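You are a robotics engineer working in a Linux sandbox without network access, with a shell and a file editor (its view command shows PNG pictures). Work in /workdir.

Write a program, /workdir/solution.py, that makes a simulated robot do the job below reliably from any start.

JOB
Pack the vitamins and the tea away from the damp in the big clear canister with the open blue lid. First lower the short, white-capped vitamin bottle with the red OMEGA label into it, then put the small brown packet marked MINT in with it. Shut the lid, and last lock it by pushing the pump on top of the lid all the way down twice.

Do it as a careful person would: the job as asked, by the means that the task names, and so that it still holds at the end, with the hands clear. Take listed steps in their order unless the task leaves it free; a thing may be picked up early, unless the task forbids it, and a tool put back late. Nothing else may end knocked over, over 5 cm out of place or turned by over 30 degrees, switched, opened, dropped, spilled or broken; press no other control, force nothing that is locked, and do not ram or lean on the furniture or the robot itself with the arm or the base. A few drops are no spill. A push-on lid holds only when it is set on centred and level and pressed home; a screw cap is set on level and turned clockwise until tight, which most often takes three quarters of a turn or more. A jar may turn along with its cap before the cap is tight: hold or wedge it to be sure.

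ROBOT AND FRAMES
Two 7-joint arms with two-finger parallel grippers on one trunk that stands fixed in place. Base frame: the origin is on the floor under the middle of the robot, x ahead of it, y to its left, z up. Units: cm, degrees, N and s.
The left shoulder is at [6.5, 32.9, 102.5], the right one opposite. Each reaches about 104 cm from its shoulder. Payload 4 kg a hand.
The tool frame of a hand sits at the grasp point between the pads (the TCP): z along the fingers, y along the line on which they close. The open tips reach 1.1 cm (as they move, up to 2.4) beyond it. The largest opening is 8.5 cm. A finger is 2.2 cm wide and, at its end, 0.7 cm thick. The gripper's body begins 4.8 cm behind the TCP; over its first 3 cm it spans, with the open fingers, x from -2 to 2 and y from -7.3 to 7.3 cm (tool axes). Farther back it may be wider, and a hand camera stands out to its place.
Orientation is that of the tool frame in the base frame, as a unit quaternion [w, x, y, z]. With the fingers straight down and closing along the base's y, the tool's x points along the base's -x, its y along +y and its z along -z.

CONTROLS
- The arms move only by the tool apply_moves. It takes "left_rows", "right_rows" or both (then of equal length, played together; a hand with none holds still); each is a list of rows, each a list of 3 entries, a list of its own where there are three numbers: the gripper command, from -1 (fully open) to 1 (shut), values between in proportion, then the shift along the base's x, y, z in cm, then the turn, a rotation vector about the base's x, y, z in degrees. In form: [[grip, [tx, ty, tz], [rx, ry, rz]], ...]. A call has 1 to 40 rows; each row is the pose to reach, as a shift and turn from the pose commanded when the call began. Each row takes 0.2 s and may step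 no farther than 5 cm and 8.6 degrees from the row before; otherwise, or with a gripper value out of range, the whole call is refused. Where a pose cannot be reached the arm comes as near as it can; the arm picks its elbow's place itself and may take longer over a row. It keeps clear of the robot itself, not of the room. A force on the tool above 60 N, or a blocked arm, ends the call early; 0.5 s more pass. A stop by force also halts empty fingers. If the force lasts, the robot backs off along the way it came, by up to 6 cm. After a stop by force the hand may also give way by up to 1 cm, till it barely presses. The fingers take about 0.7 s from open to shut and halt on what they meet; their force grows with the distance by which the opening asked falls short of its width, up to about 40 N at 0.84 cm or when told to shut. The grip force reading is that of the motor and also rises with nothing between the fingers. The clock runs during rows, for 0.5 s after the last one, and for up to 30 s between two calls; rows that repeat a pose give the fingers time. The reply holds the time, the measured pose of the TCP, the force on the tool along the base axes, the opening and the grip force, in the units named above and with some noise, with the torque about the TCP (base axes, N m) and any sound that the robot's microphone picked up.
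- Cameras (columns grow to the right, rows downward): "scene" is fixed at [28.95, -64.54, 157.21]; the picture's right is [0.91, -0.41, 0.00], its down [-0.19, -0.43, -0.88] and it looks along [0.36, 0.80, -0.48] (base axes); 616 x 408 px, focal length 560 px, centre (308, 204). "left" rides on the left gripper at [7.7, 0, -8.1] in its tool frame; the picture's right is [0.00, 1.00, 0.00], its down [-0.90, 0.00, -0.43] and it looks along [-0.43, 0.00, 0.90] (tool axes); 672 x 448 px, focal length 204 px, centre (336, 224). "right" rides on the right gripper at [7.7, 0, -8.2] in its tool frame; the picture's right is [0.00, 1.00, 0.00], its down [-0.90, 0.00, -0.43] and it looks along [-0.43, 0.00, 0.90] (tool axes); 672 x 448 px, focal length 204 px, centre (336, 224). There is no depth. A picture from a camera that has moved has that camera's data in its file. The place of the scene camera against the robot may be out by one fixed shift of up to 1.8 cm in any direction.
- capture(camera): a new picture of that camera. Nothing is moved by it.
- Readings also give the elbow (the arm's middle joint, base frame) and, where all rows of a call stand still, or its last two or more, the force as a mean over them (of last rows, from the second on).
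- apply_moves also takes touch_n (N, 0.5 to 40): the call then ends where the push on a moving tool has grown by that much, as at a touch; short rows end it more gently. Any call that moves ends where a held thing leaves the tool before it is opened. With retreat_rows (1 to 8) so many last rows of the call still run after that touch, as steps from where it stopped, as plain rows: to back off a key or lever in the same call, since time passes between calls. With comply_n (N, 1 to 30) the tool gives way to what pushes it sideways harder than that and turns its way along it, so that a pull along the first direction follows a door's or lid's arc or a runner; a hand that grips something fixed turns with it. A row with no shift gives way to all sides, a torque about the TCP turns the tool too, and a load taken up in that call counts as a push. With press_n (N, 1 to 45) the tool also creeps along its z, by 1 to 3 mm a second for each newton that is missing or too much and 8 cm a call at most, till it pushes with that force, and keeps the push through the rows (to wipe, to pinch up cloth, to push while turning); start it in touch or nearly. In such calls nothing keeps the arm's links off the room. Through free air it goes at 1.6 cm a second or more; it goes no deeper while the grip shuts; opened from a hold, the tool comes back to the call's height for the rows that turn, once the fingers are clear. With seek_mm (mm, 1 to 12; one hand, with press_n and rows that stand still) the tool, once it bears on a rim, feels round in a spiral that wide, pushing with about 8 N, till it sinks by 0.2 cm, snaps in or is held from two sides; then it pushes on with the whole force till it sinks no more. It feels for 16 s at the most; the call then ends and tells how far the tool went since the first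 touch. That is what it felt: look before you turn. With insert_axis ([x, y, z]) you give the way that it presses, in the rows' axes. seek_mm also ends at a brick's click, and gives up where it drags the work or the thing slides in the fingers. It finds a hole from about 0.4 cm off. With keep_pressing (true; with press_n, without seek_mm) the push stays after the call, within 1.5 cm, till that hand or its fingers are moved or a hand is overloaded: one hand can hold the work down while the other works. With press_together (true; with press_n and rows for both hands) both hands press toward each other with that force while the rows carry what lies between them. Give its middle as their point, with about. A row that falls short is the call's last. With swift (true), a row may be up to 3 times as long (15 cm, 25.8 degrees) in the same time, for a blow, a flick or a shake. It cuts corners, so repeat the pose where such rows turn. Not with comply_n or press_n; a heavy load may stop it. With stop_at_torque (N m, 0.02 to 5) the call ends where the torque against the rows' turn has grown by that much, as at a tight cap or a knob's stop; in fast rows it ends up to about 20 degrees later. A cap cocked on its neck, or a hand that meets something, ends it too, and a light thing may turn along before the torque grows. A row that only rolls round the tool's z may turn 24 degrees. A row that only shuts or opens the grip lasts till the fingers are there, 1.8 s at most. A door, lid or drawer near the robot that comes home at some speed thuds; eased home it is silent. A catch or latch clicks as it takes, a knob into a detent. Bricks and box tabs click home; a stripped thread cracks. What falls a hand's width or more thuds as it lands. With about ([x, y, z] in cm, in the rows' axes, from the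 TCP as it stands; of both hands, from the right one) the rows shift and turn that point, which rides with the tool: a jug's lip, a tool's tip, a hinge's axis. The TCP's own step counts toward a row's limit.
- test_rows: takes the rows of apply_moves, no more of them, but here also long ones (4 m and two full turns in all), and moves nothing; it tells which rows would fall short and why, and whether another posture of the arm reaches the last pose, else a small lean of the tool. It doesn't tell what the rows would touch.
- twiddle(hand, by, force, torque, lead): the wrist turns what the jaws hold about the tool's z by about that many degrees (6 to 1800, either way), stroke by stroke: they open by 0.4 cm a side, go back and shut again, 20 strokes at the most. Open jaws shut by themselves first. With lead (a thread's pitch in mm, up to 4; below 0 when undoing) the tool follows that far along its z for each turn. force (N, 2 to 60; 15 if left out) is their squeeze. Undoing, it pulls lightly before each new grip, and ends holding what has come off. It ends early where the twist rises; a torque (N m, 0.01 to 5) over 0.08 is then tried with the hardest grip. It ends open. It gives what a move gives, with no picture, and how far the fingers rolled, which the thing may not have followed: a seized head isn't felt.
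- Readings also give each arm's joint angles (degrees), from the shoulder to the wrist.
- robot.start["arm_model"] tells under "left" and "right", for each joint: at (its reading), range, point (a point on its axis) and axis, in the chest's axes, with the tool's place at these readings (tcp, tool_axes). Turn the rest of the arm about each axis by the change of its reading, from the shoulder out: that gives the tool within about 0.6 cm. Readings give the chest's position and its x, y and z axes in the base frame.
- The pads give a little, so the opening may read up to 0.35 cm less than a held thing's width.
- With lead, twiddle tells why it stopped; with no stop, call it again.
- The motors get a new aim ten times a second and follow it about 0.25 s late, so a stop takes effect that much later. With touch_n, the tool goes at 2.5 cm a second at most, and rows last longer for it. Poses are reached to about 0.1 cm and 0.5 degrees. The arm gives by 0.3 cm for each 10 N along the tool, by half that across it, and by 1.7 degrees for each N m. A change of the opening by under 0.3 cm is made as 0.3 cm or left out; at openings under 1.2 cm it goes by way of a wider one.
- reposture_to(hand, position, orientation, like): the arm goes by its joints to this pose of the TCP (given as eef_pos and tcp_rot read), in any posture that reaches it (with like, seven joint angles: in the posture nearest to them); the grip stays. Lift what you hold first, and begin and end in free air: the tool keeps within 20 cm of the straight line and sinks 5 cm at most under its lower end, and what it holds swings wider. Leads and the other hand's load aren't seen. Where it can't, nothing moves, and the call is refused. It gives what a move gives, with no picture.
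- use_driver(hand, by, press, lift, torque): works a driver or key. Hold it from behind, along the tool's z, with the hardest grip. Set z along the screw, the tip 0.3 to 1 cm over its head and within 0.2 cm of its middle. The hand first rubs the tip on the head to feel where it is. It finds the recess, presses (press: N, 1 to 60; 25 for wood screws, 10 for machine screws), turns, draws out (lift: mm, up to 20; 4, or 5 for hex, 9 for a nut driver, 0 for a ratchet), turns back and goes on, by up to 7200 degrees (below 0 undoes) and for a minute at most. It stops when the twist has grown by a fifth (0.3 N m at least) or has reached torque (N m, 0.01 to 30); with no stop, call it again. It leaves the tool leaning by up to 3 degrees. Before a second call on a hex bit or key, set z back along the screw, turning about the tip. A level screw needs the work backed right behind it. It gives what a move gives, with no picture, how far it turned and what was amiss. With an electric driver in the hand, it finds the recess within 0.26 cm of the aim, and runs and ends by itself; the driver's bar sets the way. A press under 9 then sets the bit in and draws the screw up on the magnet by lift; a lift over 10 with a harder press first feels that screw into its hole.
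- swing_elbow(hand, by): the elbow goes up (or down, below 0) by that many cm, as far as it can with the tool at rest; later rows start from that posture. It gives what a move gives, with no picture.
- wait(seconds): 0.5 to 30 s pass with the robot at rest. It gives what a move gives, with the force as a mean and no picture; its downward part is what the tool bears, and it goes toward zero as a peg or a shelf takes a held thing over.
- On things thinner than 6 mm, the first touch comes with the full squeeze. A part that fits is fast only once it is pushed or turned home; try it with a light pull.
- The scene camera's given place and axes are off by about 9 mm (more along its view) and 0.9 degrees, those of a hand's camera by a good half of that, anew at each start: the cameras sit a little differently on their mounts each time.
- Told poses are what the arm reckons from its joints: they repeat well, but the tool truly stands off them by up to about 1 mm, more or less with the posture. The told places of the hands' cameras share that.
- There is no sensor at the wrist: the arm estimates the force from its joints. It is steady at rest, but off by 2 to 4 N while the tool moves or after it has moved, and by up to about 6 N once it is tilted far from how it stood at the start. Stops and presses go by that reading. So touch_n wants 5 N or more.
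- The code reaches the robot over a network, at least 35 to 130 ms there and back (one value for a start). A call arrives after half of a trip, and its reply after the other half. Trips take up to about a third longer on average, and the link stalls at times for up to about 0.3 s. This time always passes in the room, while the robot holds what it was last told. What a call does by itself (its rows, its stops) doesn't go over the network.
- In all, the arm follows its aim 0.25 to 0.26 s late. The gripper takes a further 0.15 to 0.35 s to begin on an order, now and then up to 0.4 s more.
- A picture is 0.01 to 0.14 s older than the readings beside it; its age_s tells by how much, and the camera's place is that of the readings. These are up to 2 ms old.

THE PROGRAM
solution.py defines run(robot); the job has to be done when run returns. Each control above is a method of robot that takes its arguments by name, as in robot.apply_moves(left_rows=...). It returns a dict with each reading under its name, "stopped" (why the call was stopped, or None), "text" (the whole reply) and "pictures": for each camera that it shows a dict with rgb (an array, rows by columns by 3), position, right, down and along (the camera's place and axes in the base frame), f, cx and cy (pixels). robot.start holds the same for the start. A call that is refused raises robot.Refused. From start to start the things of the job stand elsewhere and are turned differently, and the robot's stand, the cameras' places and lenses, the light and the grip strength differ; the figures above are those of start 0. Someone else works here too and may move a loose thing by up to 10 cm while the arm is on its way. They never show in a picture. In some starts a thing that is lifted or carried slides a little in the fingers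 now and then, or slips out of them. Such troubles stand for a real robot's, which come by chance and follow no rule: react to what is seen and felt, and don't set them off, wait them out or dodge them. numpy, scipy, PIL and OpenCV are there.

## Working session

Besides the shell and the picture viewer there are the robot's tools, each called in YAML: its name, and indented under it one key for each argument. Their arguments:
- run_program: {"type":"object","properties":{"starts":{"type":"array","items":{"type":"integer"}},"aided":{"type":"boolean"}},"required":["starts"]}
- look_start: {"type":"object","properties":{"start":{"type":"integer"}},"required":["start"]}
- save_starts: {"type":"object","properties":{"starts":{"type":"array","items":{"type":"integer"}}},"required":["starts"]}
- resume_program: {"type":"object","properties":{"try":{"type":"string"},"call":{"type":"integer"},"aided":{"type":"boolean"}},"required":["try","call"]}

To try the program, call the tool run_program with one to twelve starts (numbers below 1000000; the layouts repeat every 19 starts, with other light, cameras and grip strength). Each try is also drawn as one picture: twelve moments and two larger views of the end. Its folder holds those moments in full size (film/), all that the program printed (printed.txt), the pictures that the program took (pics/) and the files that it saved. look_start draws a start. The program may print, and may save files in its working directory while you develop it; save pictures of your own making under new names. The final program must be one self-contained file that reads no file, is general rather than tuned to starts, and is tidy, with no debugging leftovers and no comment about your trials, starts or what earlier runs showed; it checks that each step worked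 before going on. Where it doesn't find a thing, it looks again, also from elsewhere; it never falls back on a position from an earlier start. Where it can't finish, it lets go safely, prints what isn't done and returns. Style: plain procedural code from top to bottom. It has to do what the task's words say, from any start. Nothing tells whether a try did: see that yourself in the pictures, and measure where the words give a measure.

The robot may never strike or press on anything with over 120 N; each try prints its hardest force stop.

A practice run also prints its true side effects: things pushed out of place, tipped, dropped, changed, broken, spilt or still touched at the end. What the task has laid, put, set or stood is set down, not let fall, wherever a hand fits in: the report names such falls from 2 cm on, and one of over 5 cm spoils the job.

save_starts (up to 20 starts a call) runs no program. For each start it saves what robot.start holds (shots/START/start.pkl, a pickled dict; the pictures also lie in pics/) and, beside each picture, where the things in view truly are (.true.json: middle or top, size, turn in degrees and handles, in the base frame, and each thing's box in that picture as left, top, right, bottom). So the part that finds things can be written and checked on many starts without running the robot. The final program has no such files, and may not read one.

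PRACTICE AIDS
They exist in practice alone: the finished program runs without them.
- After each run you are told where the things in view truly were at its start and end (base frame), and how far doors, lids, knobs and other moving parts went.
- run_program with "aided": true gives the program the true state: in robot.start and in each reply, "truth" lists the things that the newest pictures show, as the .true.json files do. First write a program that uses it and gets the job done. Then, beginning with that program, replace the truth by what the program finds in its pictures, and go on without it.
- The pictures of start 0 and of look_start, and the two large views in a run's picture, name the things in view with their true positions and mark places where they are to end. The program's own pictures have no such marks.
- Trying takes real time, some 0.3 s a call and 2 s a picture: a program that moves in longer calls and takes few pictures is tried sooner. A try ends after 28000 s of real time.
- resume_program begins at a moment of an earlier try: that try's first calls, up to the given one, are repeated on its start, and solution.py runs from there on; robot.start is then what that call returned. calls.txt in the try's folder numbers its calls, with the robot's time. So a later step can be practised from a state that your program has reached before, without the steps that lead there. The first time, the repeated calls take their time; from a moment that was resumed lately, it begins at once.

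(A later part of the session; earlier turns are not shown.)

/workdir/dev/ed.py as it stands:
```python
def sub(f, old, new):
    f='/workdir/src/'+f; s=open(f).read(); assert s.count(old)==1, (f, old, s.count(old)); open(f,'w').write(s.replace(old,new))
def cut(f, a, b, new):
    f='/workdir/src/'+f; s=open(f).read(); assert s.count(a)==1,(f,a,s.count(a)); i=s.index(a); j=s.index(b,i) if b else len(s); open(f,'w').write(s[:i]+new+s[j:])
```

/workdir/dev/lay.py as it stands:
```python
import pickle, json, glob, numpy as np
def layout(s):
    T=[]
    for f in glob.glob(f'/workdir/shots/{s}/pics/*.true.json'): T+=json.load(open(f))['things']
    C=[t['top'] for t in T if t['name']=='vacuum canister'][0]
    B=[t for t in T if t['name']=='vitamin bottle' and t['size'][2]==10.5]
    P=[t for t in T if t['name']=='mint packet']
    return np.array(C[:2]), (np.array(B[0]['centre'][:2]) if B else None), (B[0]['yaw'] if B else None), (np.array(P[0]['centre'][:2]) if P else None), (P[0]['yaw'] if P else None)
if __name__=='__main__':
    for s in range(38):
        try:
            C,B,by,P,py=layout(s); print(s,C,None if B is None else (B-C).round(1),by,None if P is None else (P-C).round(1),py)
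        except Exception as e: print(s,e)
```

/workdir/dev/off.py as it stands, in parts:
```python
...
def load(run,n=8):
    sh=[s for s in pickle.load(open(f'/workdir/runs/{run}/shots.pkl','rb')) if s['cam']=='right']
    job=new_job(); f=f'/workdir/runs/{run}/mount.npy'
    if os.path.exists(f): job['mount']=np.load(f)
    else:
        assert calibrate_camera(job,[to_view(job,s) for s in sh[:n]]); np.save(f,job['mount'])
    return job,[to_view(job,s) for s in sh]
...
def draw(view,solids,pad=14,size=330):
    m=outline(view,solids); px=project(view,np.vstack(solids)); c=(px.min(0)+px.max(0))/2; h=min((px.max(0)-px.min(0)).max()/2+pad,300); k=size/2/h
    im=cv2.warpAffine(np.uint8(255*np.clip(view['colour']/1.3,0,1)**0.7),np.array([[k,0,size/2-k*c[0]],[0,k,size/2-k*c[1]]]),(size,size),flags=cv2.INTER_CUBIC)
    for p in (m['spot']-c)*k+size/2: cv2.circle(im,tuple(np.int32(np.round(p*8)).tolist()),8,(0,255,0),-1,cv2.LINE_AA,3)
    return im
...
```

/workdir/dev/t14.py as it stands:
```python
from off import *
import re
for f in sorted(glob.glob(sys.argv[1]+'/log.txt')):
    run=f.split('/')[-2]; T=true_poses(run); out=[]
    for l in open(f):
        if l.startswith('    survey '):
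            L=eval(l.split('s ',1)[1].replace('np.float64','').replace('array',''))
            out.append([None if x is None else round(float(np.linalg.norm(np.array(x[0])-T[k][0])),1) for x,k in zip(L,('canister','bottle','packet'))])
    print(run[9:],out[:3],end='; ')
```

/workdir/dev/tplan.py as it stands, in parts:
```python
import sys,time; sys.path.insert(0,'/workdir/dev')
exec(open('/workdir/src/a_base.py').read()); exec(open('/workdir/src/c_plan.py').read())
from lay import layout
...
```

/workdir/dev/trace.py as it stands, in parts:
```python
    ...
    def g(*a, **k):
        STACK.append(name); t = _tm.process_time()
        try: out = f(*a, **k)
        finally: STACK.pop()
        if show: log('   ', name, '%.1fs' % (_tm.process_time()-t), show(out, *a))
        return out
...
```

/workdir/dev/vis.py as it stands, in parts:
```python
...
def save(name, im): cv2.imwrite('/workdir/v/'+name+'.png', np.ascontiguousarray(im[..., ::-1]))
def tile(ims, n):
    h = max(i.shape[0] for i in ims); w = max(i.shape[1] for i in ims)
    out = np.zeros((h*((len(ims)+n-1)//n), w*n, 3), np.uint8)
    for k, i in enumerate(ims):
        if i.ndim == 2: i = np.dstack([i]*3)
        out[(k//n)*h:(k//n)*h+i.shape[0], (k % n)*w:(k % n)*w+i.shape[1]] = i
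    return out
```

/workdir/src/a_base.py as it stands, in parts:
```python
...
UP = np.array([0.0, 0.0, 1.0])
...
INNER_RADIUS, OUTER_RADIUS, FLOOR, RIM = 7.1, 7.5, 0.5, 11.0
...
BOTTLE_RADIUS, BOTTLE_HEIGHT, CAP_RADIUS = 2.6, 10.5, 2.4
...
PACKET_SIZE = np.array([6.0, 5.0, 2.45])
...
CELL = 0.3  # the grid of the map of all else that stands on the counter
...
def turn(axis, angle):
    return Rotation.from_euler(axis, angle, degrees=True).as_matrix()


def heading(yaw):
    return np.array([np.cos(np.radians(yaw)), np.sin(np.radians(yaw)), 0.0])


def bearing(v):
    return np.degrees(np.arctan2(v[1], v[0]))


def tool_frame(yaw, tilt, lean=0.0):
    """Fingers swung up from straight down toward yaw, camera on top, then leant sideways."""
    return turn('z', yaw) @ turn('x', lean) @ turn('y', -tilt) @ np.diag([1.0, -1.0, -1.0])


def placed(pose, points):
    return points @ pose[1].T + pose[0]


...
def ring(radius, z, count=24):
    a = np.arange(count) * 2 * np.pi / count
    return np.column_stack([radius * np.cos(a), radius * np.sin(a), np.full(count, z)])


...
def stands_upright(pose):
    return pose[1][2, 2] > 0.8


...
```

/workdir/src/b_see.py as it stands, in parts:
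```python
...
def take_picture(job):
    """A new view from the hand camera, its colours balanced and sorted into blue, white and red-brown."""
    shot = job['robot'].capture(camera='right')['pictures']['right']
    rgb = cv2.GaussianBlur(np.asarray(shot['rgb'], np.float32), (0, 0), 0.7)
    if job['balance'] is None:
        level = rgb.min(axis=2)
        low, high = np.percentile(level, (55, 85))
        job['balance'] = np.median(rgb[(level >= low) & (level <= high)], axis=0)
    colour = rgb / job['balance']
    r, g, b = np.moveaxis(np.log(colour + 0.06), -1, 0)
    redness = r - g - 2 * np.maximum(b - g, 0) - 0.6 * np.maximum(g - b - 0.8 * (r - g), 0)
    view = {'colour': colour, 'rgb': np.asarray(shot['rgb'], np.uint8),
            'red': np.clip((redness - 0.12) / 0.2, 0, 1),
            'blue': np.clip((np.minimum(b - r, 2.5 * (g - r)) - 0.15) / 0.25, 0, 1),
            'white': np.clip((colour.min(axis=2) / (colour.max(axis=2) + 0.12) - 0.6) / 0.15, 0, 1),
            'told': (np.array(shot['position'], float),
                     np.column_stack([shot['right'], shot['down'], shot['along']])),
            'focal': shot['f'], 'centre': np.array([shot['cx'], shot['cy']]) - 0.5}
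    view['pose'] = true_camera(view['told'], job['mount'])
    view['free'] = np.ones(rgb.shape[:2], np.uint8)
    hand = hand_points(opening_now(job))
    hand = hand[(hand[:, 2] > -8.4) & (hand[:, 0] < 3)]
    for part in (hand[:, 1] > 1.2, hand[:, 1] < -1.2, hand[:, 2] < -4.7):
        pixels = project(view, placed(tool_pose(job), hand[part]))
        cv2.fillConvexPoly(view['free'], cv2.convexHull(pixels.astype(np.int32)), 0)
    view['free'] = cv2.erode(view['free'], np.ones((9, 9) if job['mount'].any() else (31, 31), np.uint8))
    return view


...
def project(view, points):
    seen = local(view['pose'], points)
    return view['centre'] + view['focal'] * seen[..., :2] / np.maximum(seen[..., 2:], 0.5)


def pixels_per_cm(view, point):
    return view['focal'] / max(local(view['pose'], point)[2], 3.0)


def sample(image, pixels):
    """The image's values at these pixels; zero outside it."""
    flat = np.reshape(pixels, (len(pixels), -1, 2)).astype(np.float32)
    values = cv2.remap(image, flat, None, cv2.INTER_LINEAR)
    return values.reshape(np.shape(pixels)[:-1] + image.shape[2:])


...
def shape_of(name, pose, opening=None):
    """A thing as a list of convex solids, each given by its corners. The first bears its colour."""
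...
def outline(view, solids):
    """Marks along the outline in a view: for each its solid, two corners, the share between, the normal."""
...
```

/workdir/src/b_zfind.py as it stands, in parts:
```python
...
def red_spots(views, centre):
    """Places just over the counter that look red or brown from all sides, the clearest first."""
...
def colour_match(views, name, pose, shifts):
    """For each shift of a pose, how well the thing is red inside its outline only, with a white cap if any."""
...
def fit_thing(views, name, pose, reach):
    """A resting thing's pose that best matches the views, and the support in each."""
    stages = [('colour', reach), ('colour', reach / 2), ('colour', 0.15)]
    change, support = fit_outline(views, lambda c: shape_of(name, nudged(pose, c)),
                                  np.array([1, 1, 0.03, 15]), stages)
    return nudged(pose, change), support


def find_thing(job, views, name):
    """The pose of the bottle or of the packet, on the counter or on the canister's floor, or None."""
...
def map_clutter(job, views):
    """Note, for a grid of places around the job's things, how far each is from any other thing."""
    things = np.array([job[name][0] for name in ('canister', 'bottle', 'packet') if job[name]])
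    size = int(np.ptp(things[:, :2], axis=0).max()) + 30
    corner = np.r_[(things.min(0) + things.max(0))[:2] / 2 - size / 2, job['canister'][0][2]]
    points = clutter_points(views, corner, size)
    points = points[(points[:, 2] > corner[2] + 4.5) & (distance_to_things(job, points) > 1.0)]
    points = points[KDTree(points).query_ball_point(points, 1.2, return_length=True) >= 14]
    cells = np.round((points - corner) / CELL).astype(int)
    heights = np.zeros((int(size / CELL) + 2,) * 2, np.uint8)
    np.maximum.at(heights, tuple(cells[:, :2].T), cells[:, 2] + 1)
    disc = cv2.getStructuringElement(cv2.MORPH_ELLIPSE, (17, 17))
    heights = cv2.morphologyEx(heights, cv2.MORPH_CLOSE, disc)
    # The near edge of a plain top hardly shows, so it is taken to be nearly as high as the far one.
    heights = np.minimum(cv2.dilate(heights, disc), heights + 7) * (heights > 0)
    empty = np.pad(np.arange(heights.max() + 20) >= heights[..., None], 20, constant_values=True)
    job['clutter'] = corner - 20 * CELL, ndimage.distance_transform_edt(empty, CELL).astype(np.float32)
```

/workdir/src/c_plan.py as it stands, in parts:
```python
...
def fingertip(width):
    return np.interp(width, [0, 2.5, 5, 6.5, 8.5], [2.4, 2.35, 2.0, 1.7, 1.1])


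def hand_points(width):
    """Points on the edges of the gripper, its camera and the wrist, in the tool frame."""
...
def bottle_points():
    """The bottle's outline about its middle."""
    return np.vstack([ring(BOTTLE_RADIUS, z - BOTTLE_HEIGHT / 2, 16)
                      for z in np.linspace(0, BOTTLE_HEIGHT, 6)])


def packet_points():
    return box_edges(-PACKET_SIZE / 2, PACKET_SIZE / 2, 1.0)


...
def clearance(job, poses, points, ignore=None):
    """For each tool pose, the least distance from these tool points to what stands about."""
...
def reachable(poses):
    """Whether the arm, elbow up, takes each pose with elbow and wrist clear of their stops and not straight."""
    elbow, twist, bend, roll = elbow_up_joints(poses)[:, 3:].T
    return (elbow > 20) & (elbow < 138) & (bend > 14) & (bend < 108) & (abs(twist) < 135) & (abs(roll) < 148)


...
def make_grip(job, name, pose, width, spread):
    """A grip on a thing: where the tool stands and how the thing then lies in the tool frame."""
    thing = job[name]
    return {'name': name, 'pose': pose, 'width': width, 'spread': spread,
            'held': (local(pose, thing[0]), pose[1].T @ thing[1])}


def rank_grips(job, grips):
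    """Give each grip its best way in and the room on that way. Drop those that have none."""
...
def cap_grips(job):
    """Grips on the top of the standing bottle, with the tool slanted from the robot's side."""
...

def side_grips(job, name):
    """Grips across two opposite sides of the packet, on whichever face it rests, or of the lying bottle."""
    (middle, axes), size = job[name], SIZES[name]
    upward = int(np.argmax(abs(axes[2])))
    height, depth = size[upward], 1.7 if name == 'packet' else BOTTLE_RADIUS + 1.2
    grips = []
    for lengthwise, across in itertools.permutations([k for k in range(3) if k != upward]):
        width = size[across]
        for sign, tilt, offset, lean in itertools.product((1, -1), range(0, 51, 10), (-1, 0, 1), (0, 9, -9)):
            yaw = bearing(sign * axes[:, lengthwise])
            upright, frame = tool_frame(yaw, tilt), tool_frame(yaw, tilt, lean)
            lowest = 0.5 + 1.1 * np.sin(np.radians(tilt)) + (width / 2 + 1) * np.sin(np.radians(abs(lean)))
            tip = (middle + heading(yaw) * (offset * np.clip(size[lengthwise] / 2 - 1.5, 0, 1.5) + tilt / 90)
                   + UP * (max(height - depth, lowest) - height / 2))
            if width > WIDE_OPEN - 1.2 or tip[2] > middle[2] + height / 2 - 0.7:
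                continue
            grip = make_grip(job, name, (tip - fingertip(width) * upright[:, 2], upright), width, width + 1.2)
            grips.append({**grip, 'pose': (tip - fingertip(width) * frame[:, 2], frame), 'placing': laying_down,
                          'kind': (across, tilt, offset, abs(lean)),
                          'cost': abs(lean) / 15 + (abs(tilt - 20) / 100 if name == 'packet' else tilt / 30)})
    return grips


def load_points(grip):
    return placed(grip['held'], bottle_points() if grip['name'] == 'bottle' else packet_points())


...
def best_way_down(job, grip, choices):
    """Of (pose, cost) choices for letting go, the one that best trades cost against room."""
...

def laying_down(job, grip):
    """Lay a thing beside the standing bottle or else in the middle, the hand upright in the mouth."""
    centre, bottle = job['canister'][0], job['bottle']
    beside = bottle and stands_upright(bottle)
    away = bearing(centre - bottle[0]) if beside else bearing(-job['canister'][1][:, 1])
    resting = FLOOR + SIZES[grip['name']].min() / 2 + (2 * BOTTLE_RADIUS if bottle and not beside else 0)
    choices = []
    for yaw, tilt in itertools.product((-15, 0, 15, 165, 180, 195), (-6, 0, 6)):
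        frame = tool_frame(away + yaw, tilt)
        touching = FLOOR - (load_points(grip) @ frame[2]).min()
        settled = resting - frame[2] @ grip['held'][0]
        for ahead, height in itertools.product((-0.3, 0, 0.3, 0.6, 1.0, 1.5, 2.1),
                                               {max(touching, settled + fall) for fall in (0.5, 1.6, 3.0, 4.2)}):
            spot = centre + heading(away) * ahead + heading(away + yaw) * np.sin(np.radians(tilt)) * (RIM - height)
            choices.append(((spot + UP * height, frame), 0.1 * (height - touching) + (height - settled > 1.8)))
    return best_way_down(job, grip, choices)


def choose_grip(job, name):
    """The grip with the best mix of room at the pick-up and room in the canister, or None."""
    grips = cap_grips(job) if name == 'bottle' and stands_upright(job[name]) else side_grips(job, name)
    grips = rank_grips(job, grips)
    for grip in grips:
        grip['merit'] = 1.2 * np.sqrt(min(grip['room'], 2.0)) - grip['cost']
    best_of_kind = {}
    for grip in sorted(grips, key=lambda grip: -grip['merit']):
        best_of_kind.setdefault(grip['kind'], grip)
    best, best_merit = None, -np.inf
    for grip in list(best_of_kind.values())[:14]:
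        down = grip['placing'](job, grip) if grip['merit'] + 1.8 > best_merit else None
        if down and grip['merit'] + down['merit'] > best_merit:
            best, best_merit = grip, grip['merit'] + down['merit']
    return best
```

View /workdir/runs/018_start3/film.png

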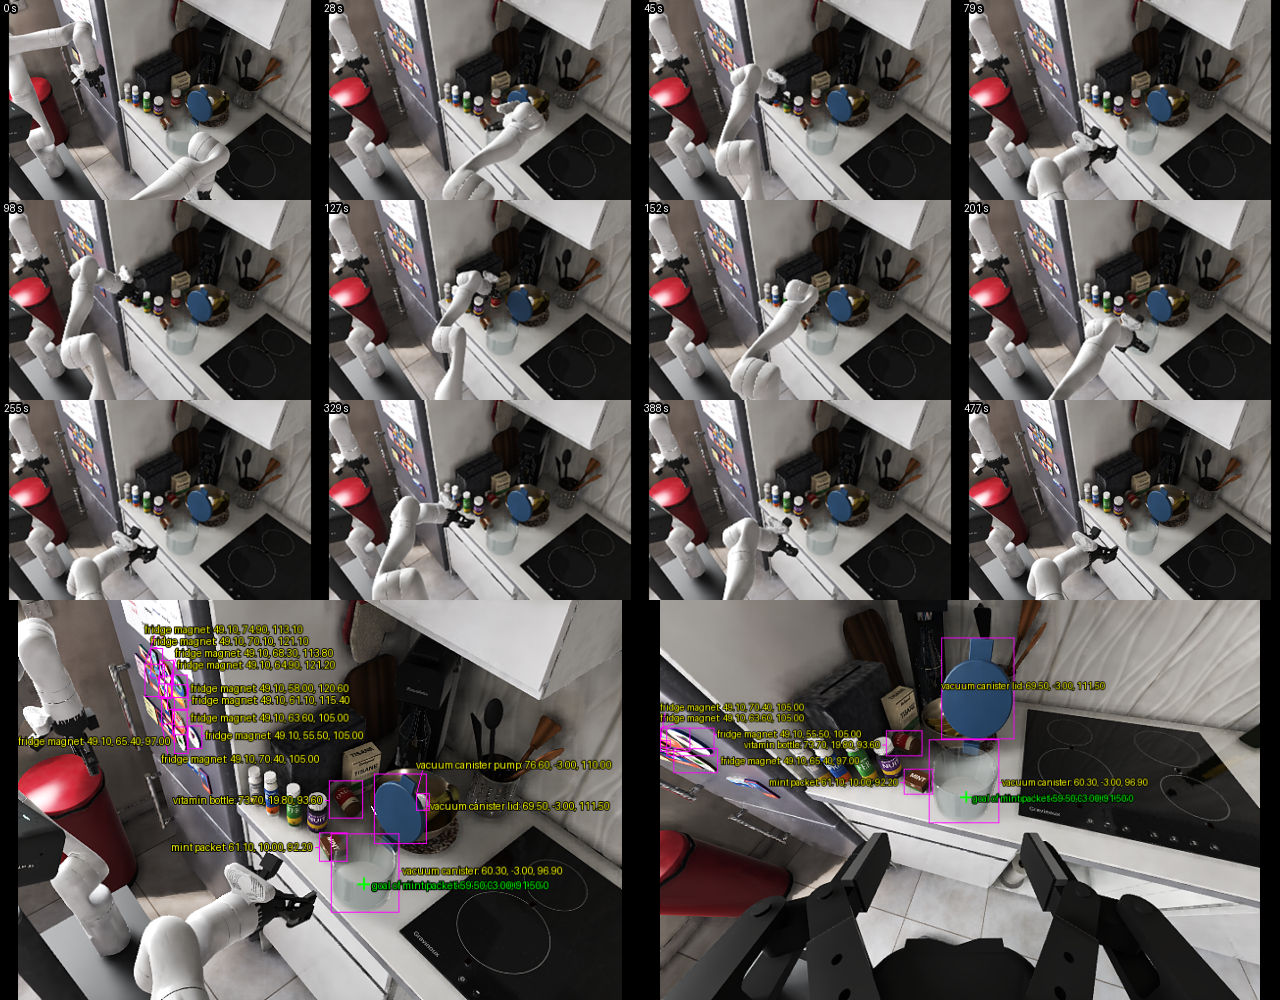

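```bash
cd /workdir; cat dev/off.py; grep -n -e picture -e survey -e 'lost' runs/018_start3/log.txt | sed -E 's/ +/ /g' | cut -c1-60 | awk '/survey|lost/{print prev; print; } {prev=$0}' | head -30; grep 'lost' runs/018_start3/log.txt | cut -c200-; sed -n '/lost/,$p' runs/018_start3/log.txt | grep -o "('bottle'[^)]*)" | uniq | head
```

```text
"""offline harness: replays saved pictures through the solution's vision"""
DEBUG=False; log=print
import sys,glob,pickle,time,os,types; sys.path.insert(0,'/workdir/dev')
for _f in sorted(glob.glob('/workdir/src/[a-f]_*.py')): exec(compile(open(_f).read(),_f,'exec'))
from vis import save,tile,ortho
from lay import layout
np.set_printoptions(precision=2,suppress=True,linewidth=220)
def new_job():
    return {'robot':None,'reading':None,'width':8.5,'grip':None,'canister':None,'opening':None,'bottle':None,'packet':None,'others':[],'balance':None,'mount':np.zeros(6),'clutter':None,'leeway':0.,'misses':0,'packed':[]}
def to_view(job,s):
    p,R=s['pose'] if 'pose' in s else s['poses']['right']; x,y,z,w=Rotation.from_matrix(R).as_quat()
    job['reading']={'right_eef_pos':p,'right_tcp_rot':[w,x,y,z],'right_width':s['width'] if 'width' in s else s['widths']['right']}
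    job['robot']=types.SimpleNamespace(capture=lambda camera:{'pictures':{'right':s}})
    job['grip']=s.get('held') and {'name':s['held'][0],'held':s['held'][1]}
    v=take_picture(job); job['grip']=None; v['tag']=s.get('tag'); v['truth']=s.get('truth'); return v
def load(run,n=8):
    sh=[s for s in pickle.load(open(f'/workdir/runs/{run}/shots.pkl','rb')) if s['cam']=='right']
    job=new_job(); f=f'/workdir/runs/{run}/mount.npy'
    if os.path.exists(f): job['mount']=np.load(f)
    else:
        assert calibrate_camera(job,[to_view(job,s) for s in sh[:n]]); np.save(f,job['mount'])
    return job,[to_view(job,s) for s in sh]
def true_poses(run):
    C,B,by,P,py=layout(int(run.split('start')[1])%19)
    return {'canister':(np.r_[C,91.],np.eye(3)),'bottle':(np.r_[B,96.25],np.eye(3)),'packet':(np.r_[P,92.25],turn('z',py))}
def draw(view,solids,pad=14,size=330):
    m=outline(view,solids); px=project(view,np.vstack(solids)); c=(px.min(0)+px.max(0))/2; h=min((px.max(0)-px.min(0)).max()/2+pad,300); k=size/2/h
    im=cv2.warpAffine(np.uint8(255*np.clip(view['colour']/1.3,0,1)**0.7),np.array([[k,0,size/2-k*c[0]],[0,k,size/2-k*c[1]]]),(size,size),flags=cv2.INTER_CUBIC)
    for p in (m['spot']-c)*k+size/2: cv2.circle(im,tuple(np.int32(np.round(p*8)).tolist()),8,(0,255,0),-1,cv2.LINE_AA,3)
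    return im
RUNS=['011_start1']+['012_start%d'%s for s in (40,41,42,43,50,54)]+['007_start%d'%s for s in (0,11,12,22,30,10)]
27: picture 6
33: 40.6 survey/travel done 7 [ 60.24 18.25 115.09] y10 t35 
34: picture 7
36: 42.6 survey/travel done 6 [ 66.54 14.75 115.03] y30 t35 
37: picture 8
39: 45.0 survey/travel done 8 [ 50.66 13.66 115.03] y10 t35 
40: picture 9
42: 47.1 survey/travel done 6 [ 58.88 11.13 115.08] y30 t35 
43: picture 10
45: 49.3 survey/travel done 7 [ 60.31 2.71 116.07] y55 t35 e
46: picture 11
49: survey 9.2s [([59.61, -3.0, 91.15], 1, 1.0), ([73.84, 17
92: picture 19
97: 101.6 survey/travel done 7 [ 60.08 17.97 115.06] y10 t35
98: picture 20
100: 103.6 survey/travel done 6 [ 67.88 15.83 115.02] y30 t3
101: picture 21
103: 106.0 survey/travel done 8 [ 50.6 13.64 115.05] y10 t35
104: picture 22
106: 108.0 survey/travel done 6 [ 58.85 11.25 115.05] y30 t3
107: picture 23
109: 110.2 survey/travel done 7 [ 60.3 2.63 116.06] y55 t35 
110: picture 24
113: survey 8.6s [([59.62, -3.02, 91.13], 1, 1.0), ([73.58, 
117: picture 25
125: 130.6 lower_in/travel lost 29 [ 69.28 14.41 110.68] y15
153: picture 32
159: 164.4 survey/travel done 7 [ 48.98 14.72 115.08] y10 t3
160: picture 33
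162: 166.4 survey/travel done 6 [ 57.32 12.17 115.07] y30 t3
commanded pose is now the measured one  [('bottle', [73.2, 21.1, 95.3], 66), ('packet', [61.1, 10.0, 92.2], 0), ('er lid', 100.0, ''), ('r pump', -0.0, '')]
('bottle', [73.2, 21.1, 95.3], 66)
('bottle', [73.7, 19.8, 93.6], 90)
('bottle', None)
('bottle', [73.7, 19.8, 93.6], 90)
('bottle', None)
('bottle', [73.7, 19.8, 93.6], 90)
('bottle', None)
('bottle', [73.7, 19.8, 93.6], 90)
('bottle', None)
('bottle', [73.7, 19.8, 93.6], 90)
```

```bash
cd /workdir/dev; cat vis.py | head -20; cat > t16.py <<'EOF'
from off import *
job,V=load('018_start3')
sh=pickle.load(open('/workdir/runs/018_start3/shots.pkl','rb'))
print([t for t in V[30]['truth'] if 'bottle' in t['name']][:2])
print(len(V))
p=np.array([73.7,19.8,93.6]); ims=[]
for v in V[26:39]:
    c=project(v,p); h=50; size=300;k=size/2/h
    im=cv2.warpAffine(np.uint8(255*np.clip(v['colour']/1.3,0,1)**0.7),np.array([[k,0,size/2-k*c[0]],[0,k,size/2-k*c[1]]]),(size,size),flags=cv2.INTER_CUBIC)
    ims.append(im)
save('a',tile(ims[:12],4))
job['canister']=sh[30]['state']['canister']; job['opening']=100
print(np.array(red_spots(V[26:36],job['canister'][0])))
EOF
python3 t16.py
```

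```text
import numpy as np, cv2, pickle
def proj(pic, P):
    d = np.asarray(P, float) - pic['position']
    z = d @ pic['along']
    return np.stack([pic['cx'] + pic['f']*(d@pic['right'])/z, pic['cy'] + pic['f']*(d@pic['down'])/z], -1)
def ortho(pic, O, U, V, ur, vr, s=40, gamma=0.6, grid=1):
    u = np.arange(ur[0], ur[1], 1/s); v = np.arange(vr[0], vr[1], 1/s)
    uu, vv = np.meshgrid(u, v)
    px = proj(pic, np.array(O) + uu[..., None]*np.array(U) + vv[..., None]*np.array(V)).astype(np.float32) - 0.5
    im = cv2.remap(pic['rgb'], px[..., 0], px[..., 1], cv2.INTER_CUBIC)
    im = (255*(im/255.)**gamma).astype(np.uint8)
    if grid:
        ov = im.copy()
        for a in range(int(ur[0]), int(ur[1])+1, grid):
            x = int((a-ur[0])*s); cv2.line(ov, (x, 0), (x, im.shape[0]), (255, 0, 0) if a % 5 == 0 else (0, 200, 255), 1)
            cv2.putText(im, str(a), (x+2, 12), 0, 0.4, (255, 255, 0), 1); cv2.putText(ov, str(a), (x+2, 12), 0, 0.4, (255, 255, 0), 1)
        for a in range(int(vr[0]), int(vr[1])+1, grid):
            y = int((a-vr[0])*s); cv2.line(ov, (0, y), (im.shape[1], y), (255, 0, 0) if a % 5 == 0 else (0, 200, 255), 1)
            cv2.putText(im, str(a), (2, y-2), 0, 0.4, (255, 255, 0), 1); cv2.putText(ov, str(a), (2, y-2), 0, 0.4, (255, 255, 0), 1)
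        im = cv2.addWeighted(im, 0.65, ov, 0.35, 0)
[{'name': 'vitamin bottle', 'centre': [73.7, 19.8, 93.6], 'size': [5.2, 5.2, 10.5], 'yaw': -12.0, 'tilt': 90, 'foot_top_z': [90.3, 96.9]}, {'name': 'vitamin bottle', 'centre': [62.8, 18.5, 96.5], 'size': [5.2, 5.2, 11.0], 'yaw': -40.0, 'tilt': 0, 'foot_top_z': [91.0, 102.0]}]
104
[[61.05 10.5  91.08]
 [74.55 21.5  91.08]
 [72.55 16.   91.08]
 [56.05 29.   91.08]
 [45.05 41.5  91.08]]
```

View /workdir/v/a.png

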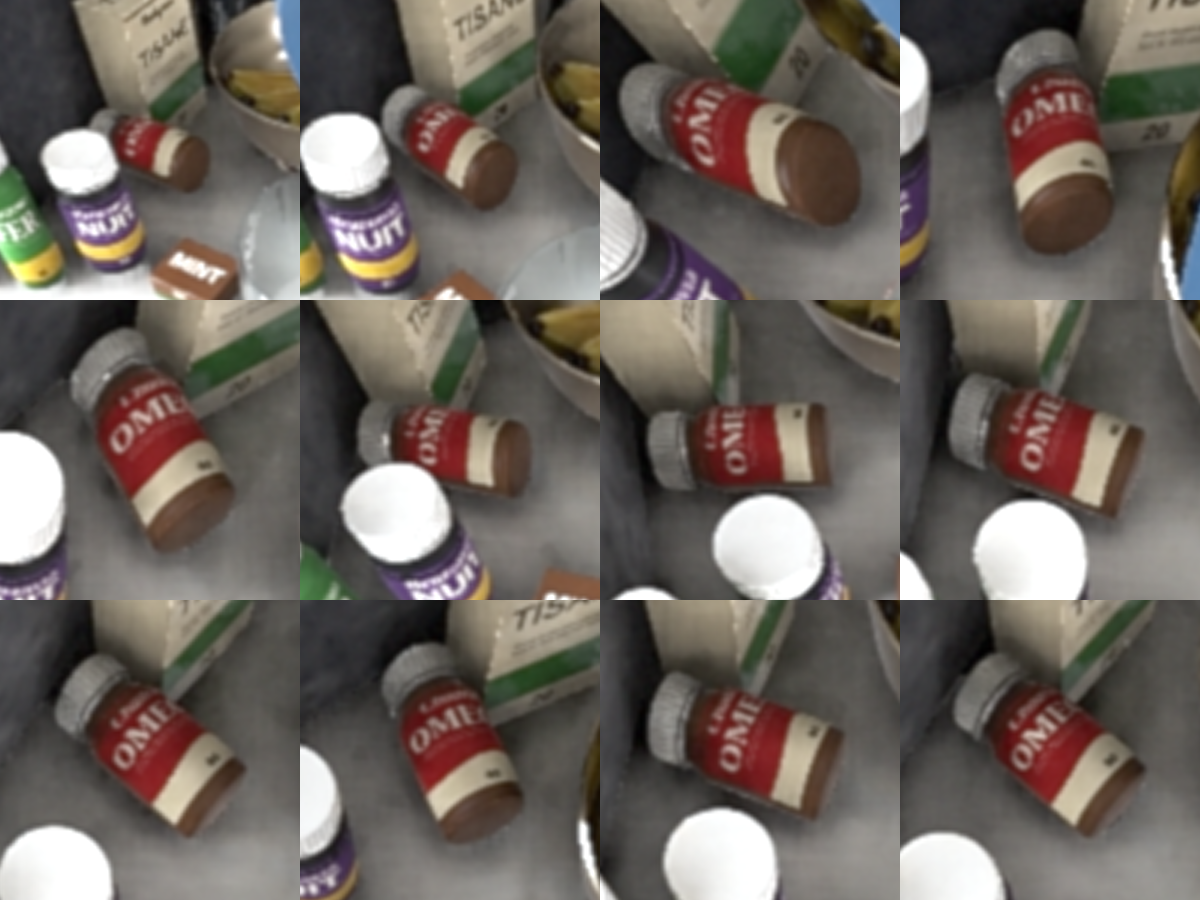

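```bash
cd /workdir/dev; cat > t16.py <<'EOF'
from off import *
job,V=load('018_start3')
sh=pickle.load(open('/workdir/runs/018_start3/shots.pkl','rb'))
job['canister']=sh[30]['state']['canister']; job['opening']=100; job['bottle']=job['packet']=None
W=V[26:36]
for yaw in (60,70,80):
    pose=(np.array([73.8,19.8,93.7]),turn('z',yaw)@turn('y',90))
    p,s=fit_thing(W,'bottle',pose,0.7)
    print(yaw,p[0],bearing(p[1][:,2]),s,colour_match(W,'bottle',p,np.zeros((1,3))))
for v in W:
    m=outline(v,shape_of('bottle',p)); out=0.45*pixels_per_cm(v,p[0])*m['normal']
    print(np.array([sample(v['red'],m['spot']-out)[m['part']==0].mean(),sample(v['red'],m['spot']+out)[m['part']==0].mean(),sample(v['white'],m['spot']-out)[m['part']==1].mean()]), sample(v['colour'],m['spot']-out)[m['part']==1].mean(0))
save('a',tile([draw(v,shape_of('bottle',p),size=280) for v in W[:8]],4))
EOF
python3 t16.py
```

```text
60 [73.98 19.96 93.68] 62.03709737357298 [0.51 0.44 0.45 0.47 0.56 0.56 0.45 0.54 0.48 0.57] [0.2]
70 [73.92 19.98 93.64] 78.23232864151348 [0.67 0.86 0.83 0.95 0.89 0.77 0.72 0.8  0.87 0.89] [0.38]
80 [73.91 19.98 93.64] 78.28974515859261 [0.7  0.86 0.82 0.95 0.89 0.77 0.75 0.81 0.89 0.9 ] [0.38]
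[0.8  0.01 0.73] [0.76 0.75 0.74]
[0.69 0.04 0.77] [0.46 0.45 0.42]
[0.66 0.   0.35] [0.33 0.3  0.28]
[0.7  0.01 0.48] [0.36 0.33 0.31]
[0.79 0.01 0.59] [0.39 0.37 0.35]
[0.64 0.01 0.57] [0.48 0.47 0.45]
[0.82 0.01 0.38] [0.32 0.31 0.29]
[0.82 0.01 0.47] [0.33 0.31 0.29]
[0.82 0.03 0.53] [0.36 0.35 0.32]
[0.75 0.06 0.41] [0.31 0.3  0.28]
```

```bash
cd /workdir/dev; python3 - <<'EOF'
from ed import *
sub('b_see.py',"(colour.max(axis=2) + 0.12) - 0.6)","(colour.max(axis=2) + 0.05) - 0.62)")
EOF
cat > t16.py <<'EOF'
from off import *
job,V=load('018_start3')
sh=pickle.load(open('/workdir/runs/018_start3/shots.pkl','rb'))
job['canister']=sh[30]['state']['canister']; job['opening']=100; job['bottle']=job['packet']=None
for W in (V[26:33],V[26:39],V[39:46],V[52:59]):
    t=time.time(); p=find_thing(job,W,'bottle'); print(p and (p[0],bearing(p[1][:,2]),p[1][2,2], colour_match(W,'bottle',p,np.zeros((1,3)))),time.time()-t)
W=V[26:39]
job['bottle']=find_thing(job,W,'bottle'); job['packet']=find_thing(job,W,'packet'); map_clutter(job,W)
for lw in (0,.3,.6,.9):
    job['leeway']=lw; t=time.time(); g=choose_grip(job,'bottle'); print(lw,g and (g['kind'],bearing(g['pose'][1][:,0]),g['room']),time.time()-t)
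c,D=job['clutter']; H=(D<=0).sum(2)*CELL
im=np.uint8(np.clip(H*10,0,255)); im=cv2.applyColorMap(im,cv2.COLORMAP_TURBO)[:,:,::-1].copy(); k=4
im=cv2.resize(im,None,fx=k,fy=k,interpolation=cv2.INTER_NEAREST)
def P(p): return tuple(int(a) for a in ((p-c)/CELL*k)[1::-1])
for p in np.vstack([placed(job['bottle'],bottle_points()),placed(job['canister'],ring(7.3,0)),placed(job['packet'],packet_points())]): cv2.circle(im,P(p),1,(255,255,255),-1)
save('a',im[::-1,::-1].copy())
EOF
python3 t16.py; cat t15.py
```

```text
(array([73.92, 20.  , 93.63]), np.float64(78.2892752457569), np.float64(2.2204460492503128e-16), array([0.61])) 1.7431490421295166
(array([73.91, 19.99, 93.63]), np.float64(78.32823347133484), np.float64(2.2204460492503128e-16), array([0.59])) 3.014221668243408
(array([73.92, 20.  , 93.63]), np.float64(78.3095408095187), np.float64(2.2204460492503126e-16), array([0.59])) 1.7107548713684082
(array([73.93, 19.99, 93.63]), np.float64(78.26643685914624), np.float64(2.2204460492503128e-16), array([0.62])) 1.6557257175445557
0 None 0.022762537002563477
0.3 None 0.022203922271728516
0.6 None 0.022272348403930664
0.9 None 0.02157735824584961
from t7 import *
rng=np.random.default_rng(int(sys.argv[1])); mode=sys.argv[2]; N=int(sys.argv[3])
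def room_of(job,pts,ignore):
    j=dict(job); return clearance(j,[(np.zeros(3),np.eye(3))],pts[pts[:,2]>91.5+.3],ignore)[0]
fails=[]; n=0; ims=[]
for run in sys.argv[4:]:
    job,V=load(run,7); T=true_poses(run); V=first_survey(V); job.update(T); job['opening']=100; map_clutter(job,V); C=T['canister'][0]
    im=show_map(job,T).copy(); cor=job['clutter'][0]; m=len(im)+120
    f=lambda x,y:(int(m-((y-cor[1])/CELL+.5)*3)-60,int(m-((x-cor[0])/CELL+.5)*3)-60)
    k=0
    while k<N:
        job.update(T); d=rng.uniform(3,10)*heading(rng.uniform(0,360)); name='packet' if mode=='packet' else 'bottle'
        if mode=='lying': job[name]=(np.r_[(T[name][0]+d-(4,6,0))[:2],93.6],turn('z',rng.uniform(0,360))@turn('y',90))
        else: job[name]=(T[name][0]+d,turn('z',rng.uniform(0,360)))
        if name=='packet': job['bottle']=(C+(-.6,3.9,5.75),np.eye(3))
        pts=placed(job[name],bottle_points() if name=='bottle' else packet_points())
        if room_of(job,pts,name)<(0.3 if mode=='lying' else 1.0) or job[name][0][0]<C[0]-8: continue
        k+=1; n+=1
        for lee in (0,.3,.6,.9):
            job['leeway']=lee; g=choose_grip(job,name)
            if g: break
        job['leeway']=0
        col=(255,0,0) if not g else (255,255,0) if lee else (0,255,0)
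        p=job[name][0]; cv2.circle(im,f(*p[:2]),4,col,-1)
        if mode!='bottle': a=job[name][1][:,2 if mode=='lying' else 0]*2; cv2.line(im,f(*(p-a)[:2]),f(*(p+a)[:2]),col,1)
        if not g: fails.append((p-C)[:2].round(1).tolist())
    ims.append(im)
print(mode,len(fails),'of',n,fails); save(mode,tile(ims,len(ims)))
```

View /workdir/v/a.png

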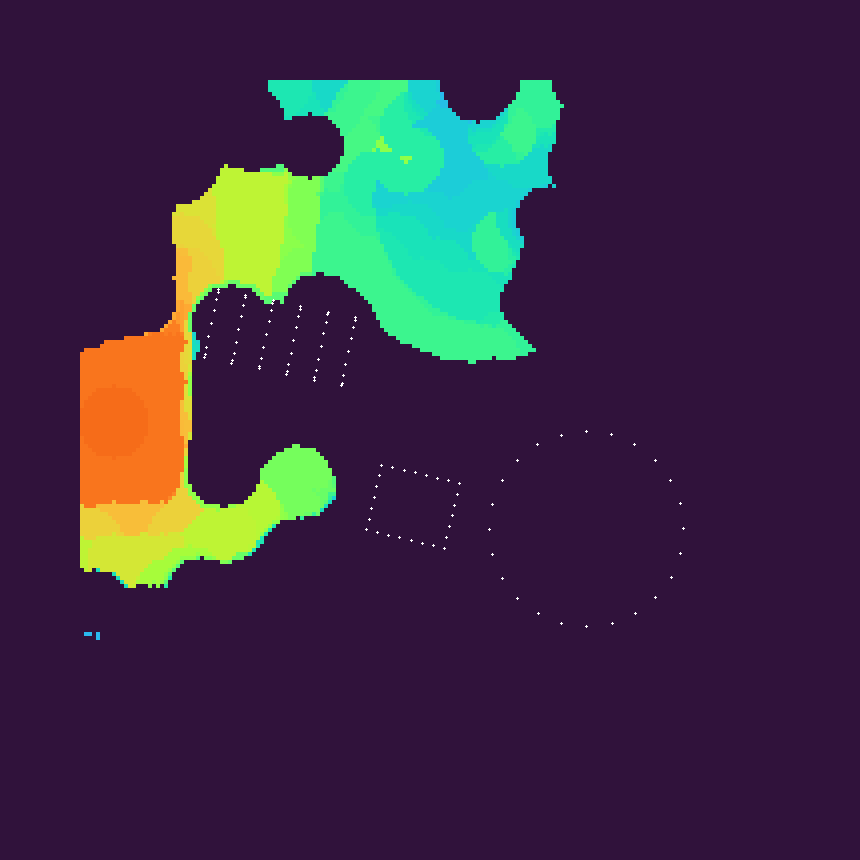

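```bash
cd /workdir/dev; python3 t14.py '../runs/01[4-7]_*' | fold -w 250 | head -12; python3 - <<'EOF'
from ed import *
cut('c_plan.py','def side_grips','def load_points','''def lying_grips(job):
    """Grips across the lying bottle, anywhere from its middle to its ends and rolled to either side."""
    middle, axes = job['bottle']
    grips = []
    for sign, tilt, offset, lean in itertools.product((1, -1), range(0, 51, 10), np.linspace(-3.6, 2.4, 6),
                                                      range(-24, 25, 8)):
        yaw, roll = bearing(sign * axes[:, 2]), np.radians(abs(lean))
        frame = tool_frame(yaw, tilt, lean)
        deepest = min(1.8, (BOTTLE_RADIUS - 0.3 - (BOTTLE_RADIUS + 1.2) * np.sin(roll)) / np.cos(roll))
        tip = (middle + heading(yaw) * (offset + tilt / 90)
               + tool_frame(yaw, 0, lean)[:, 2] * (deepest - 1.1 * np.sin(np.radians(tilt))))
        width = 2 * BOTTLE_RADIUS
        grip = make_grip(job, 'bottle', (tip - fingertip(width) * frame[:, 2], frame), width, width + 1.0)
        grips.append({**grip, 'placing': laying_bottle, 'kind': (tilt, offset),
                      'cost': abs(lean) / 40 + abs(offset) / 10 + tilt / 100})
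    return grips


def packet_grips(job):
    """Grips across two opposite sides of the packet, on whichever face it rests."""
    middle, axes = job['packet']
    upward = int(np.argmax(abs(axes[2])))
    height = PACKET_SIZE[upward]
    grips = []
    for lengthwise, across in itertools.permutations([k for k in range(3) if k != upward]):
        width, play_room = PACKET_SIZE[across], max(PACKET_SIZE[lengthwise] / 2 - 1.5, 0)
        for sign, tilt, offset, lean in itertools.product((1, -1), range(0, 51, 10), (-1, 0, 1), (0, 9, -9)):
            yaw = bearing(sign * axes[:, lengthwise])
            upright, frame = tool_frame(yaw, tilt), tool_frame(yaw, tilt, lean)
            lowest = 0.5 + 1.1 * np.sin(np.radians(tilt)) + (width / 2 + 1) * np.sin(np.radians(abs(lean)))
            if lowest > height - 0.7:
                continue
            tip = (middle + heading(yaw) * (offset * play_room + tilt / 90)
                   + UP * (max(height - 1.7, lowest) - height / 2))
            grip = make_grip(job, 'packet', (tip - fingertip(width) * upright[:, 2], upright), width, width + 1.2)
            grips.append({**grip, 'pose': (tip - fingertip(width) * frame[:, 2], frame), 'placing': laying_packet,
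                          'kind': (across, tilt, offset, abs(lean)), 'cost': abs(lean) / 15 + abs(tilt - 20) / 100})
    return grips


''')
cut('c_plan.py','def laying_down','    grips = rank_grips(job, grips)','''def laying_bottle(job, grip):
    """Set down a bottle that is held sideways, at a slant from which it settles flat on the floor."""
    middle, axes = grip['held']
    hinge = bearing(job['canister'][1][:, 0])
    choices = []
    for yaw, tilt in itertools.product((-120, -90, -60, 60, 90, 120), range(-24, 25, 6)):
        frame = tool_frame(hinge + yaw, tilt)
        slope = abs(frame[2] @ axes[:, 2])
        touching = FLOOR + BOTTLE_HEIGHT / 2 * slope + BOTTLE_RADIUS * np.sqrt(1 - slope ** 2)
        for ahead, fall in itertools.product(np.arange(-1.5, 1.6, 0.3), (0, 1) if slope < 0.55 else ()):
            spot = job['canister'][0] + heading(hinge + yaw) * ahead + UP * (touching + fall)
            choices.append(((spot - frame @ middle, frame), slope + 0.4 * fall))
    return best_way_down(job, grip, choices) if choices else None


def laying_packet(job, grip):
    """Lay the packet beside the bottle, as low as there is room for, the hand upright in the mouth."""
    centre, (bottle, axes) = job['canister'][0], job['bottle']
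    aside = centre - bottle
    if not stands_upright(job['bottle']):
        across = np.cross(UP, axes[:, 2])
        aside = np.copysign(1, across @ aside) * across
    away = bearing(aside)
    choices = []
    for yaw, tilt in itertools.product((-15, 0, 15, 165, 180, 195), (-6, 0, 6)):
        frame = tool_frame(away + yaw, tilt)
        touching = FLOOR - (load_points(grip) @ frame[2]).min()
        settled = FLOOR + PACKET_SIZE[2] / 2 - frame[2] @ grip['held'][0]
        for ahead, height in itertools.product((-0.3, 0, 0.3, 0.6, 1.0, 1.5, 2.1),
                                               {max(touching, settled + fall) for fall in (0.5, 1.6, 3, 4.2, 5.6)}):
            spot = centre + heading(away) * ahead + heading(away + yaw) * np.sin(np.radians(tilt)) * (RIM - height)
            fall = height - settled
            choices.append(((spot + UP * height, frame), 0.1 * (height - touching) + (fall > 1.8) + (fall > 4.5)))
    return best_way_down(job, grip, choices)


def choose_grip(job, name):
    """The grip with the best mix of room at the pick-up and room in the canister, or None."""
    if name == 'packet':
        grips = packet_grips(job)
    else:
        grips = cap_grips(job) if stands_upright(job[name]) else lying_grips(job)
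''')
EOF
python3 t16.py; cat t7.py | head -20
```

```text
76 [[0.1, 0.1, 0.2]]; 77 [[0.2, 0.2, 0.2]]; 78 [[0.2, 0.2, 0.2]]; 79 [[0.2, 0.3, 0.3]]; 80 [[0.2, 0.2, 0.2], [0.2, 0.2, 0.2], [0.2, 0.3, 0.2]]; 81 [[0.2, 0.2, 0.1]]; 82 [[0.3, 0.3, 0.3]]; 83 [[0.2, 0.2, 0.3]]; 84 [[0.3, 0.3, 0.2]]; 85 [[0.2, 0.2, 0.3
]]; 104 [[0.4, 0.4, 0.3]]; 86 [[0.2, 0.1, 0.1]]; 87 [[0.3, 0.3, 0.3]]; 88 [[0.3, 0.3, 0.3], [0.3, 10.3, 0.3], [0.3, 10.3, 0.3]]; 89 [[0.2, 0.3, 0.3]]; 90 [[0.2, 0.2, 0.2]]; 91 [[0.2, 0.4, 0.3]]; 92 [[0.1, 0.1, 0.1], [0.0, 22.0, 16.1]]; 93 [[0.1, 0.2,
 0.2]]; 94 [[0.2, 0.1, 0.2]]; 99 [[0.2, 0.1, 0.2]]; 105 [[0.1, 0.1, 0.1]]; 106 [[0.2, 0.3, 0.2]]; 107 [[0.2, 0.2, 0.3]]; 108 [[0.1, 0.1, 0.1]]; 109 [[0.1, 0.1, 0.2]]; 110 [[0.1, 0.1, 0.2]]; 111 [[0.4, 0.5, 0.4]]; 112 [[0.2, 0.1, 0.1]]; (array([73.92, 20.  , 93.63]), np.float64(78.2892752457569), np.float64(2.2204460492503128e-16), array([0.61])) 1.6050231456756592
(array([73.91, 19.99, 93.63]), np.float64(78.32823347133484), np.float64(2.2204460492503128e-16), array([0.59])) 2.9204800128936768
(array([73.92, 20.  , 93.63]), np.float64(78.3095408095187), np.float64(2.2204460492503126e-16), array([0.59])) 1.6449143886566162
(array([73.93, 19.99, 93.63]), np.float64(78.26643685914624), np.float64(2.2204460492503128e-16), array([0.62])) 1.9428353309631348
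0 None 0.05995512008666992
0.3 ((20, np.float64(-4.440892098500626e-16)), np.float64(86.7491407960017), np.float64(0.30000001192092896)) 0.6607930660247803
0.6 ((20, np.float64(-4.440892098500626e-16)), np.float64(86.7491407960017), np.float64(0.6000000238418579)) 0.6481695175170898
0.9 ((20, np.float64(-4.440892098500626e-16)), np.float64(86.7491407960017), np.float64(0.8999999761581421)) 0.6529111862182617
from off import *
OTH=((3.3,21.5,2.6,11),(-.5,26.5,1.9,13.5),(-3,33,1.7,14.5),(-4.3,38.5,1.7,13),(23.7,7,11.4,9.5))
def show_map(job,T):
    cor,D=job['clutter']; H=(D==0).sum(2); C=T['canister'][0]
    im=cv2.resize(np.ascontiguousarray((cv2.applyColorMap(np.uint8(H*3.1),cv2.COLORMAP_TURBO)[...,::-1]*(H>0)[...,None])[::-1,::-1]),None,fx=3,fy=3,interpolation=0)
    n=len(im); f=lambda x,y:(int(n-((y-cor[1])/CELL+.5)*3),int(n-((x-cor[0])/CELL+.5)*3))
    for x,y,r,*_ in OTH+((0,0,7.5),(*(T['bottle'][0]-C)[:2],2.6),(*(T['packet'][0]-C)[:2],2.5)): cv2.circle(im,f(C[0]+x,C[1]+y),int(r*10),(255,255,255),1)
    return im[60:-60,60:-60]
def show_pts(P,T):
    C=T['canister'][0]; O=C+(-15,-12,0); P=P[P[:,2]>94]; P=P[np.argsort(P[:,2])]
    im=np.zeros((572,572,3),np.uint8); f=lambda x,y:(int(572-(y-O[1])*11),int(572-(x-O[0])*11))
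    cm=cv2.applyColorMap(np.arange(256,dtype=np.uint8)[None],cv2.COLORMAP_TURBO)[0,:,::-1]
    for p in P: cv2.circle(im,f(*p[:2]),1,cm[min(255,int((p[2]-91)*10.5))].tolist(),-1)
    for x,y,r,*_ in OTH+((0,0,7.5),(*(T['bottle'][0]-C)[:2],2.6)): cv2.circle(im,f(C[0]+x,C[1]+y),int(r*11),(255,255,255),1)
    return im
def first_survey(V):
    n=next((k for k,v in enumerate(V) if not v['tag'].startswith('survey') or k and 'locate' in v['tag'] and 'locate' not in V[k-1]['tag']),len(V)); return V[:n]
if __name__=='__main__':
  ims=[]; ims2=[]
  for run in sys.argv[1:]:
```

```bash
cd /workdir/dev; python3 - <<'EOF'
from ed import *
sub('b_zfind.py',"""    job['clutter'] = corner - 20 * CELL, ndimage.distance_transform_edt(empty, CELL).astype(np.float32)
""","""    outside, inside = (ndimage.distance_transform_edt(space, CELL) for space in (empty, ~empty))
    job['clutter'] = corner - 20 * CELL, np.float32(outside - np.maximum(inside - CELL, 0))
""")
EOF
sed -i 's/(D==0)/(D<=0)/' t7.py
cat >> t16.py <<'EOF'
job['leeway']=0
G=lying_grips(job); R=reachable([g['pose'] for g in G]); hand=hand_points(6.2)
rooms=clearance(job,[g['pose'] for g in G],hand,'bottle')
for k in np.argsort(-rooms)[:14]:
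    g=G[k]; w=placed(g['pose'],hand); d=clearance(job,[(p,np.eye(3)) for p in w],np.zeros((1,3)),'bottle'); j=d.argmin()
    print(R[k],'%.2f'%rooms[k],np.array(g['kind']),g['pose'][1][:,2],hand[j],w[j])
EOF
python3 t16.py | tail -18
```

```text
0 None 0.05638885498046875
0.3 None 0.058843135833740234
0.6 None 0.06498527526855469
0.9 ((30, np.float64(-2.4000000000000004)), np.float64(91.54352719986309), np.float64(0.31426942348480225)) 0.1555013656616211
True -0.48 [40.  -1.2] [ 0.44  0.57 -0.7 ] [ 1.35 -6.62 -6.02] [64.28 17.03 97.21]
True -0.48 [50. -0.] [ 0.41  0.7  -0.59] [0.55 3.8  1.76] [77.24 20.07 95.7 ]
False -0.52 [ 0.  -3.6] [ 0.27 -0.06 -0.96] [-1.35 -6.87 -7.98] [ 64.11  16.96 100.05]
False -0.56 [10.   2.4] [ 0.23 -0.22 -0.95] [-1.35 -6.53 -5.36] [ 78.5   19.13 101.07]
True -0.59 [30.  -2.4] [ 0.45  0.42 -0.79] [ 1.35 -6.62 -6.02] [64.09 17.03 97.62]
True -0.66 [40.  -2.4] [ 0.44  0.57 -0.7 ] [-1.35  6.37 -4.05] [76.78 12.4  99.53]
True -0.68 [30.  -1.2] [ 0.33  0.44 -0.83] [ 1.35 -6.87 -7.98] [64.2  17.23 99.94]
False -0.68 [10.  -2.4] [ 0.3   0.12 -0.95] [ 1.35 -6.87 -7.98] [ 64.5   19.19 100.31]
True -0.73 [20.  -3.6] [ 0.44  0.26 -0.86] [ 1.35 -6.87 -7.98] [62.93 16.63 99.39]
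False -0.76 [0.  2.4] [ 0.14 -0.03 -0.99] [-1.35 -6.2  -2.74] [79.32 17.8  97.38]
True -0.76 [30.  -3.6] [ 0.45  0.42 -0.79] [-1.35  6.28 -3.4 ] [76.63 12.16 99.56]
False -0.82 [0.  1.2] [ 0.27 -0.06 -0.96] [-1.35 -6.2  -2.74] [78.86 19.12 98.61]
False -0.84 [10.  -1.2] [ 0.17  0.14 -0.98] [ 1.35  6.2  -2.74] [79.36 18.27 97.73]
False -0.88 [10.  -2.4] [ 0.17  0.14 -0.98] [-1.35  6.45 -4.71] [78.56 14.15 99.22]
```

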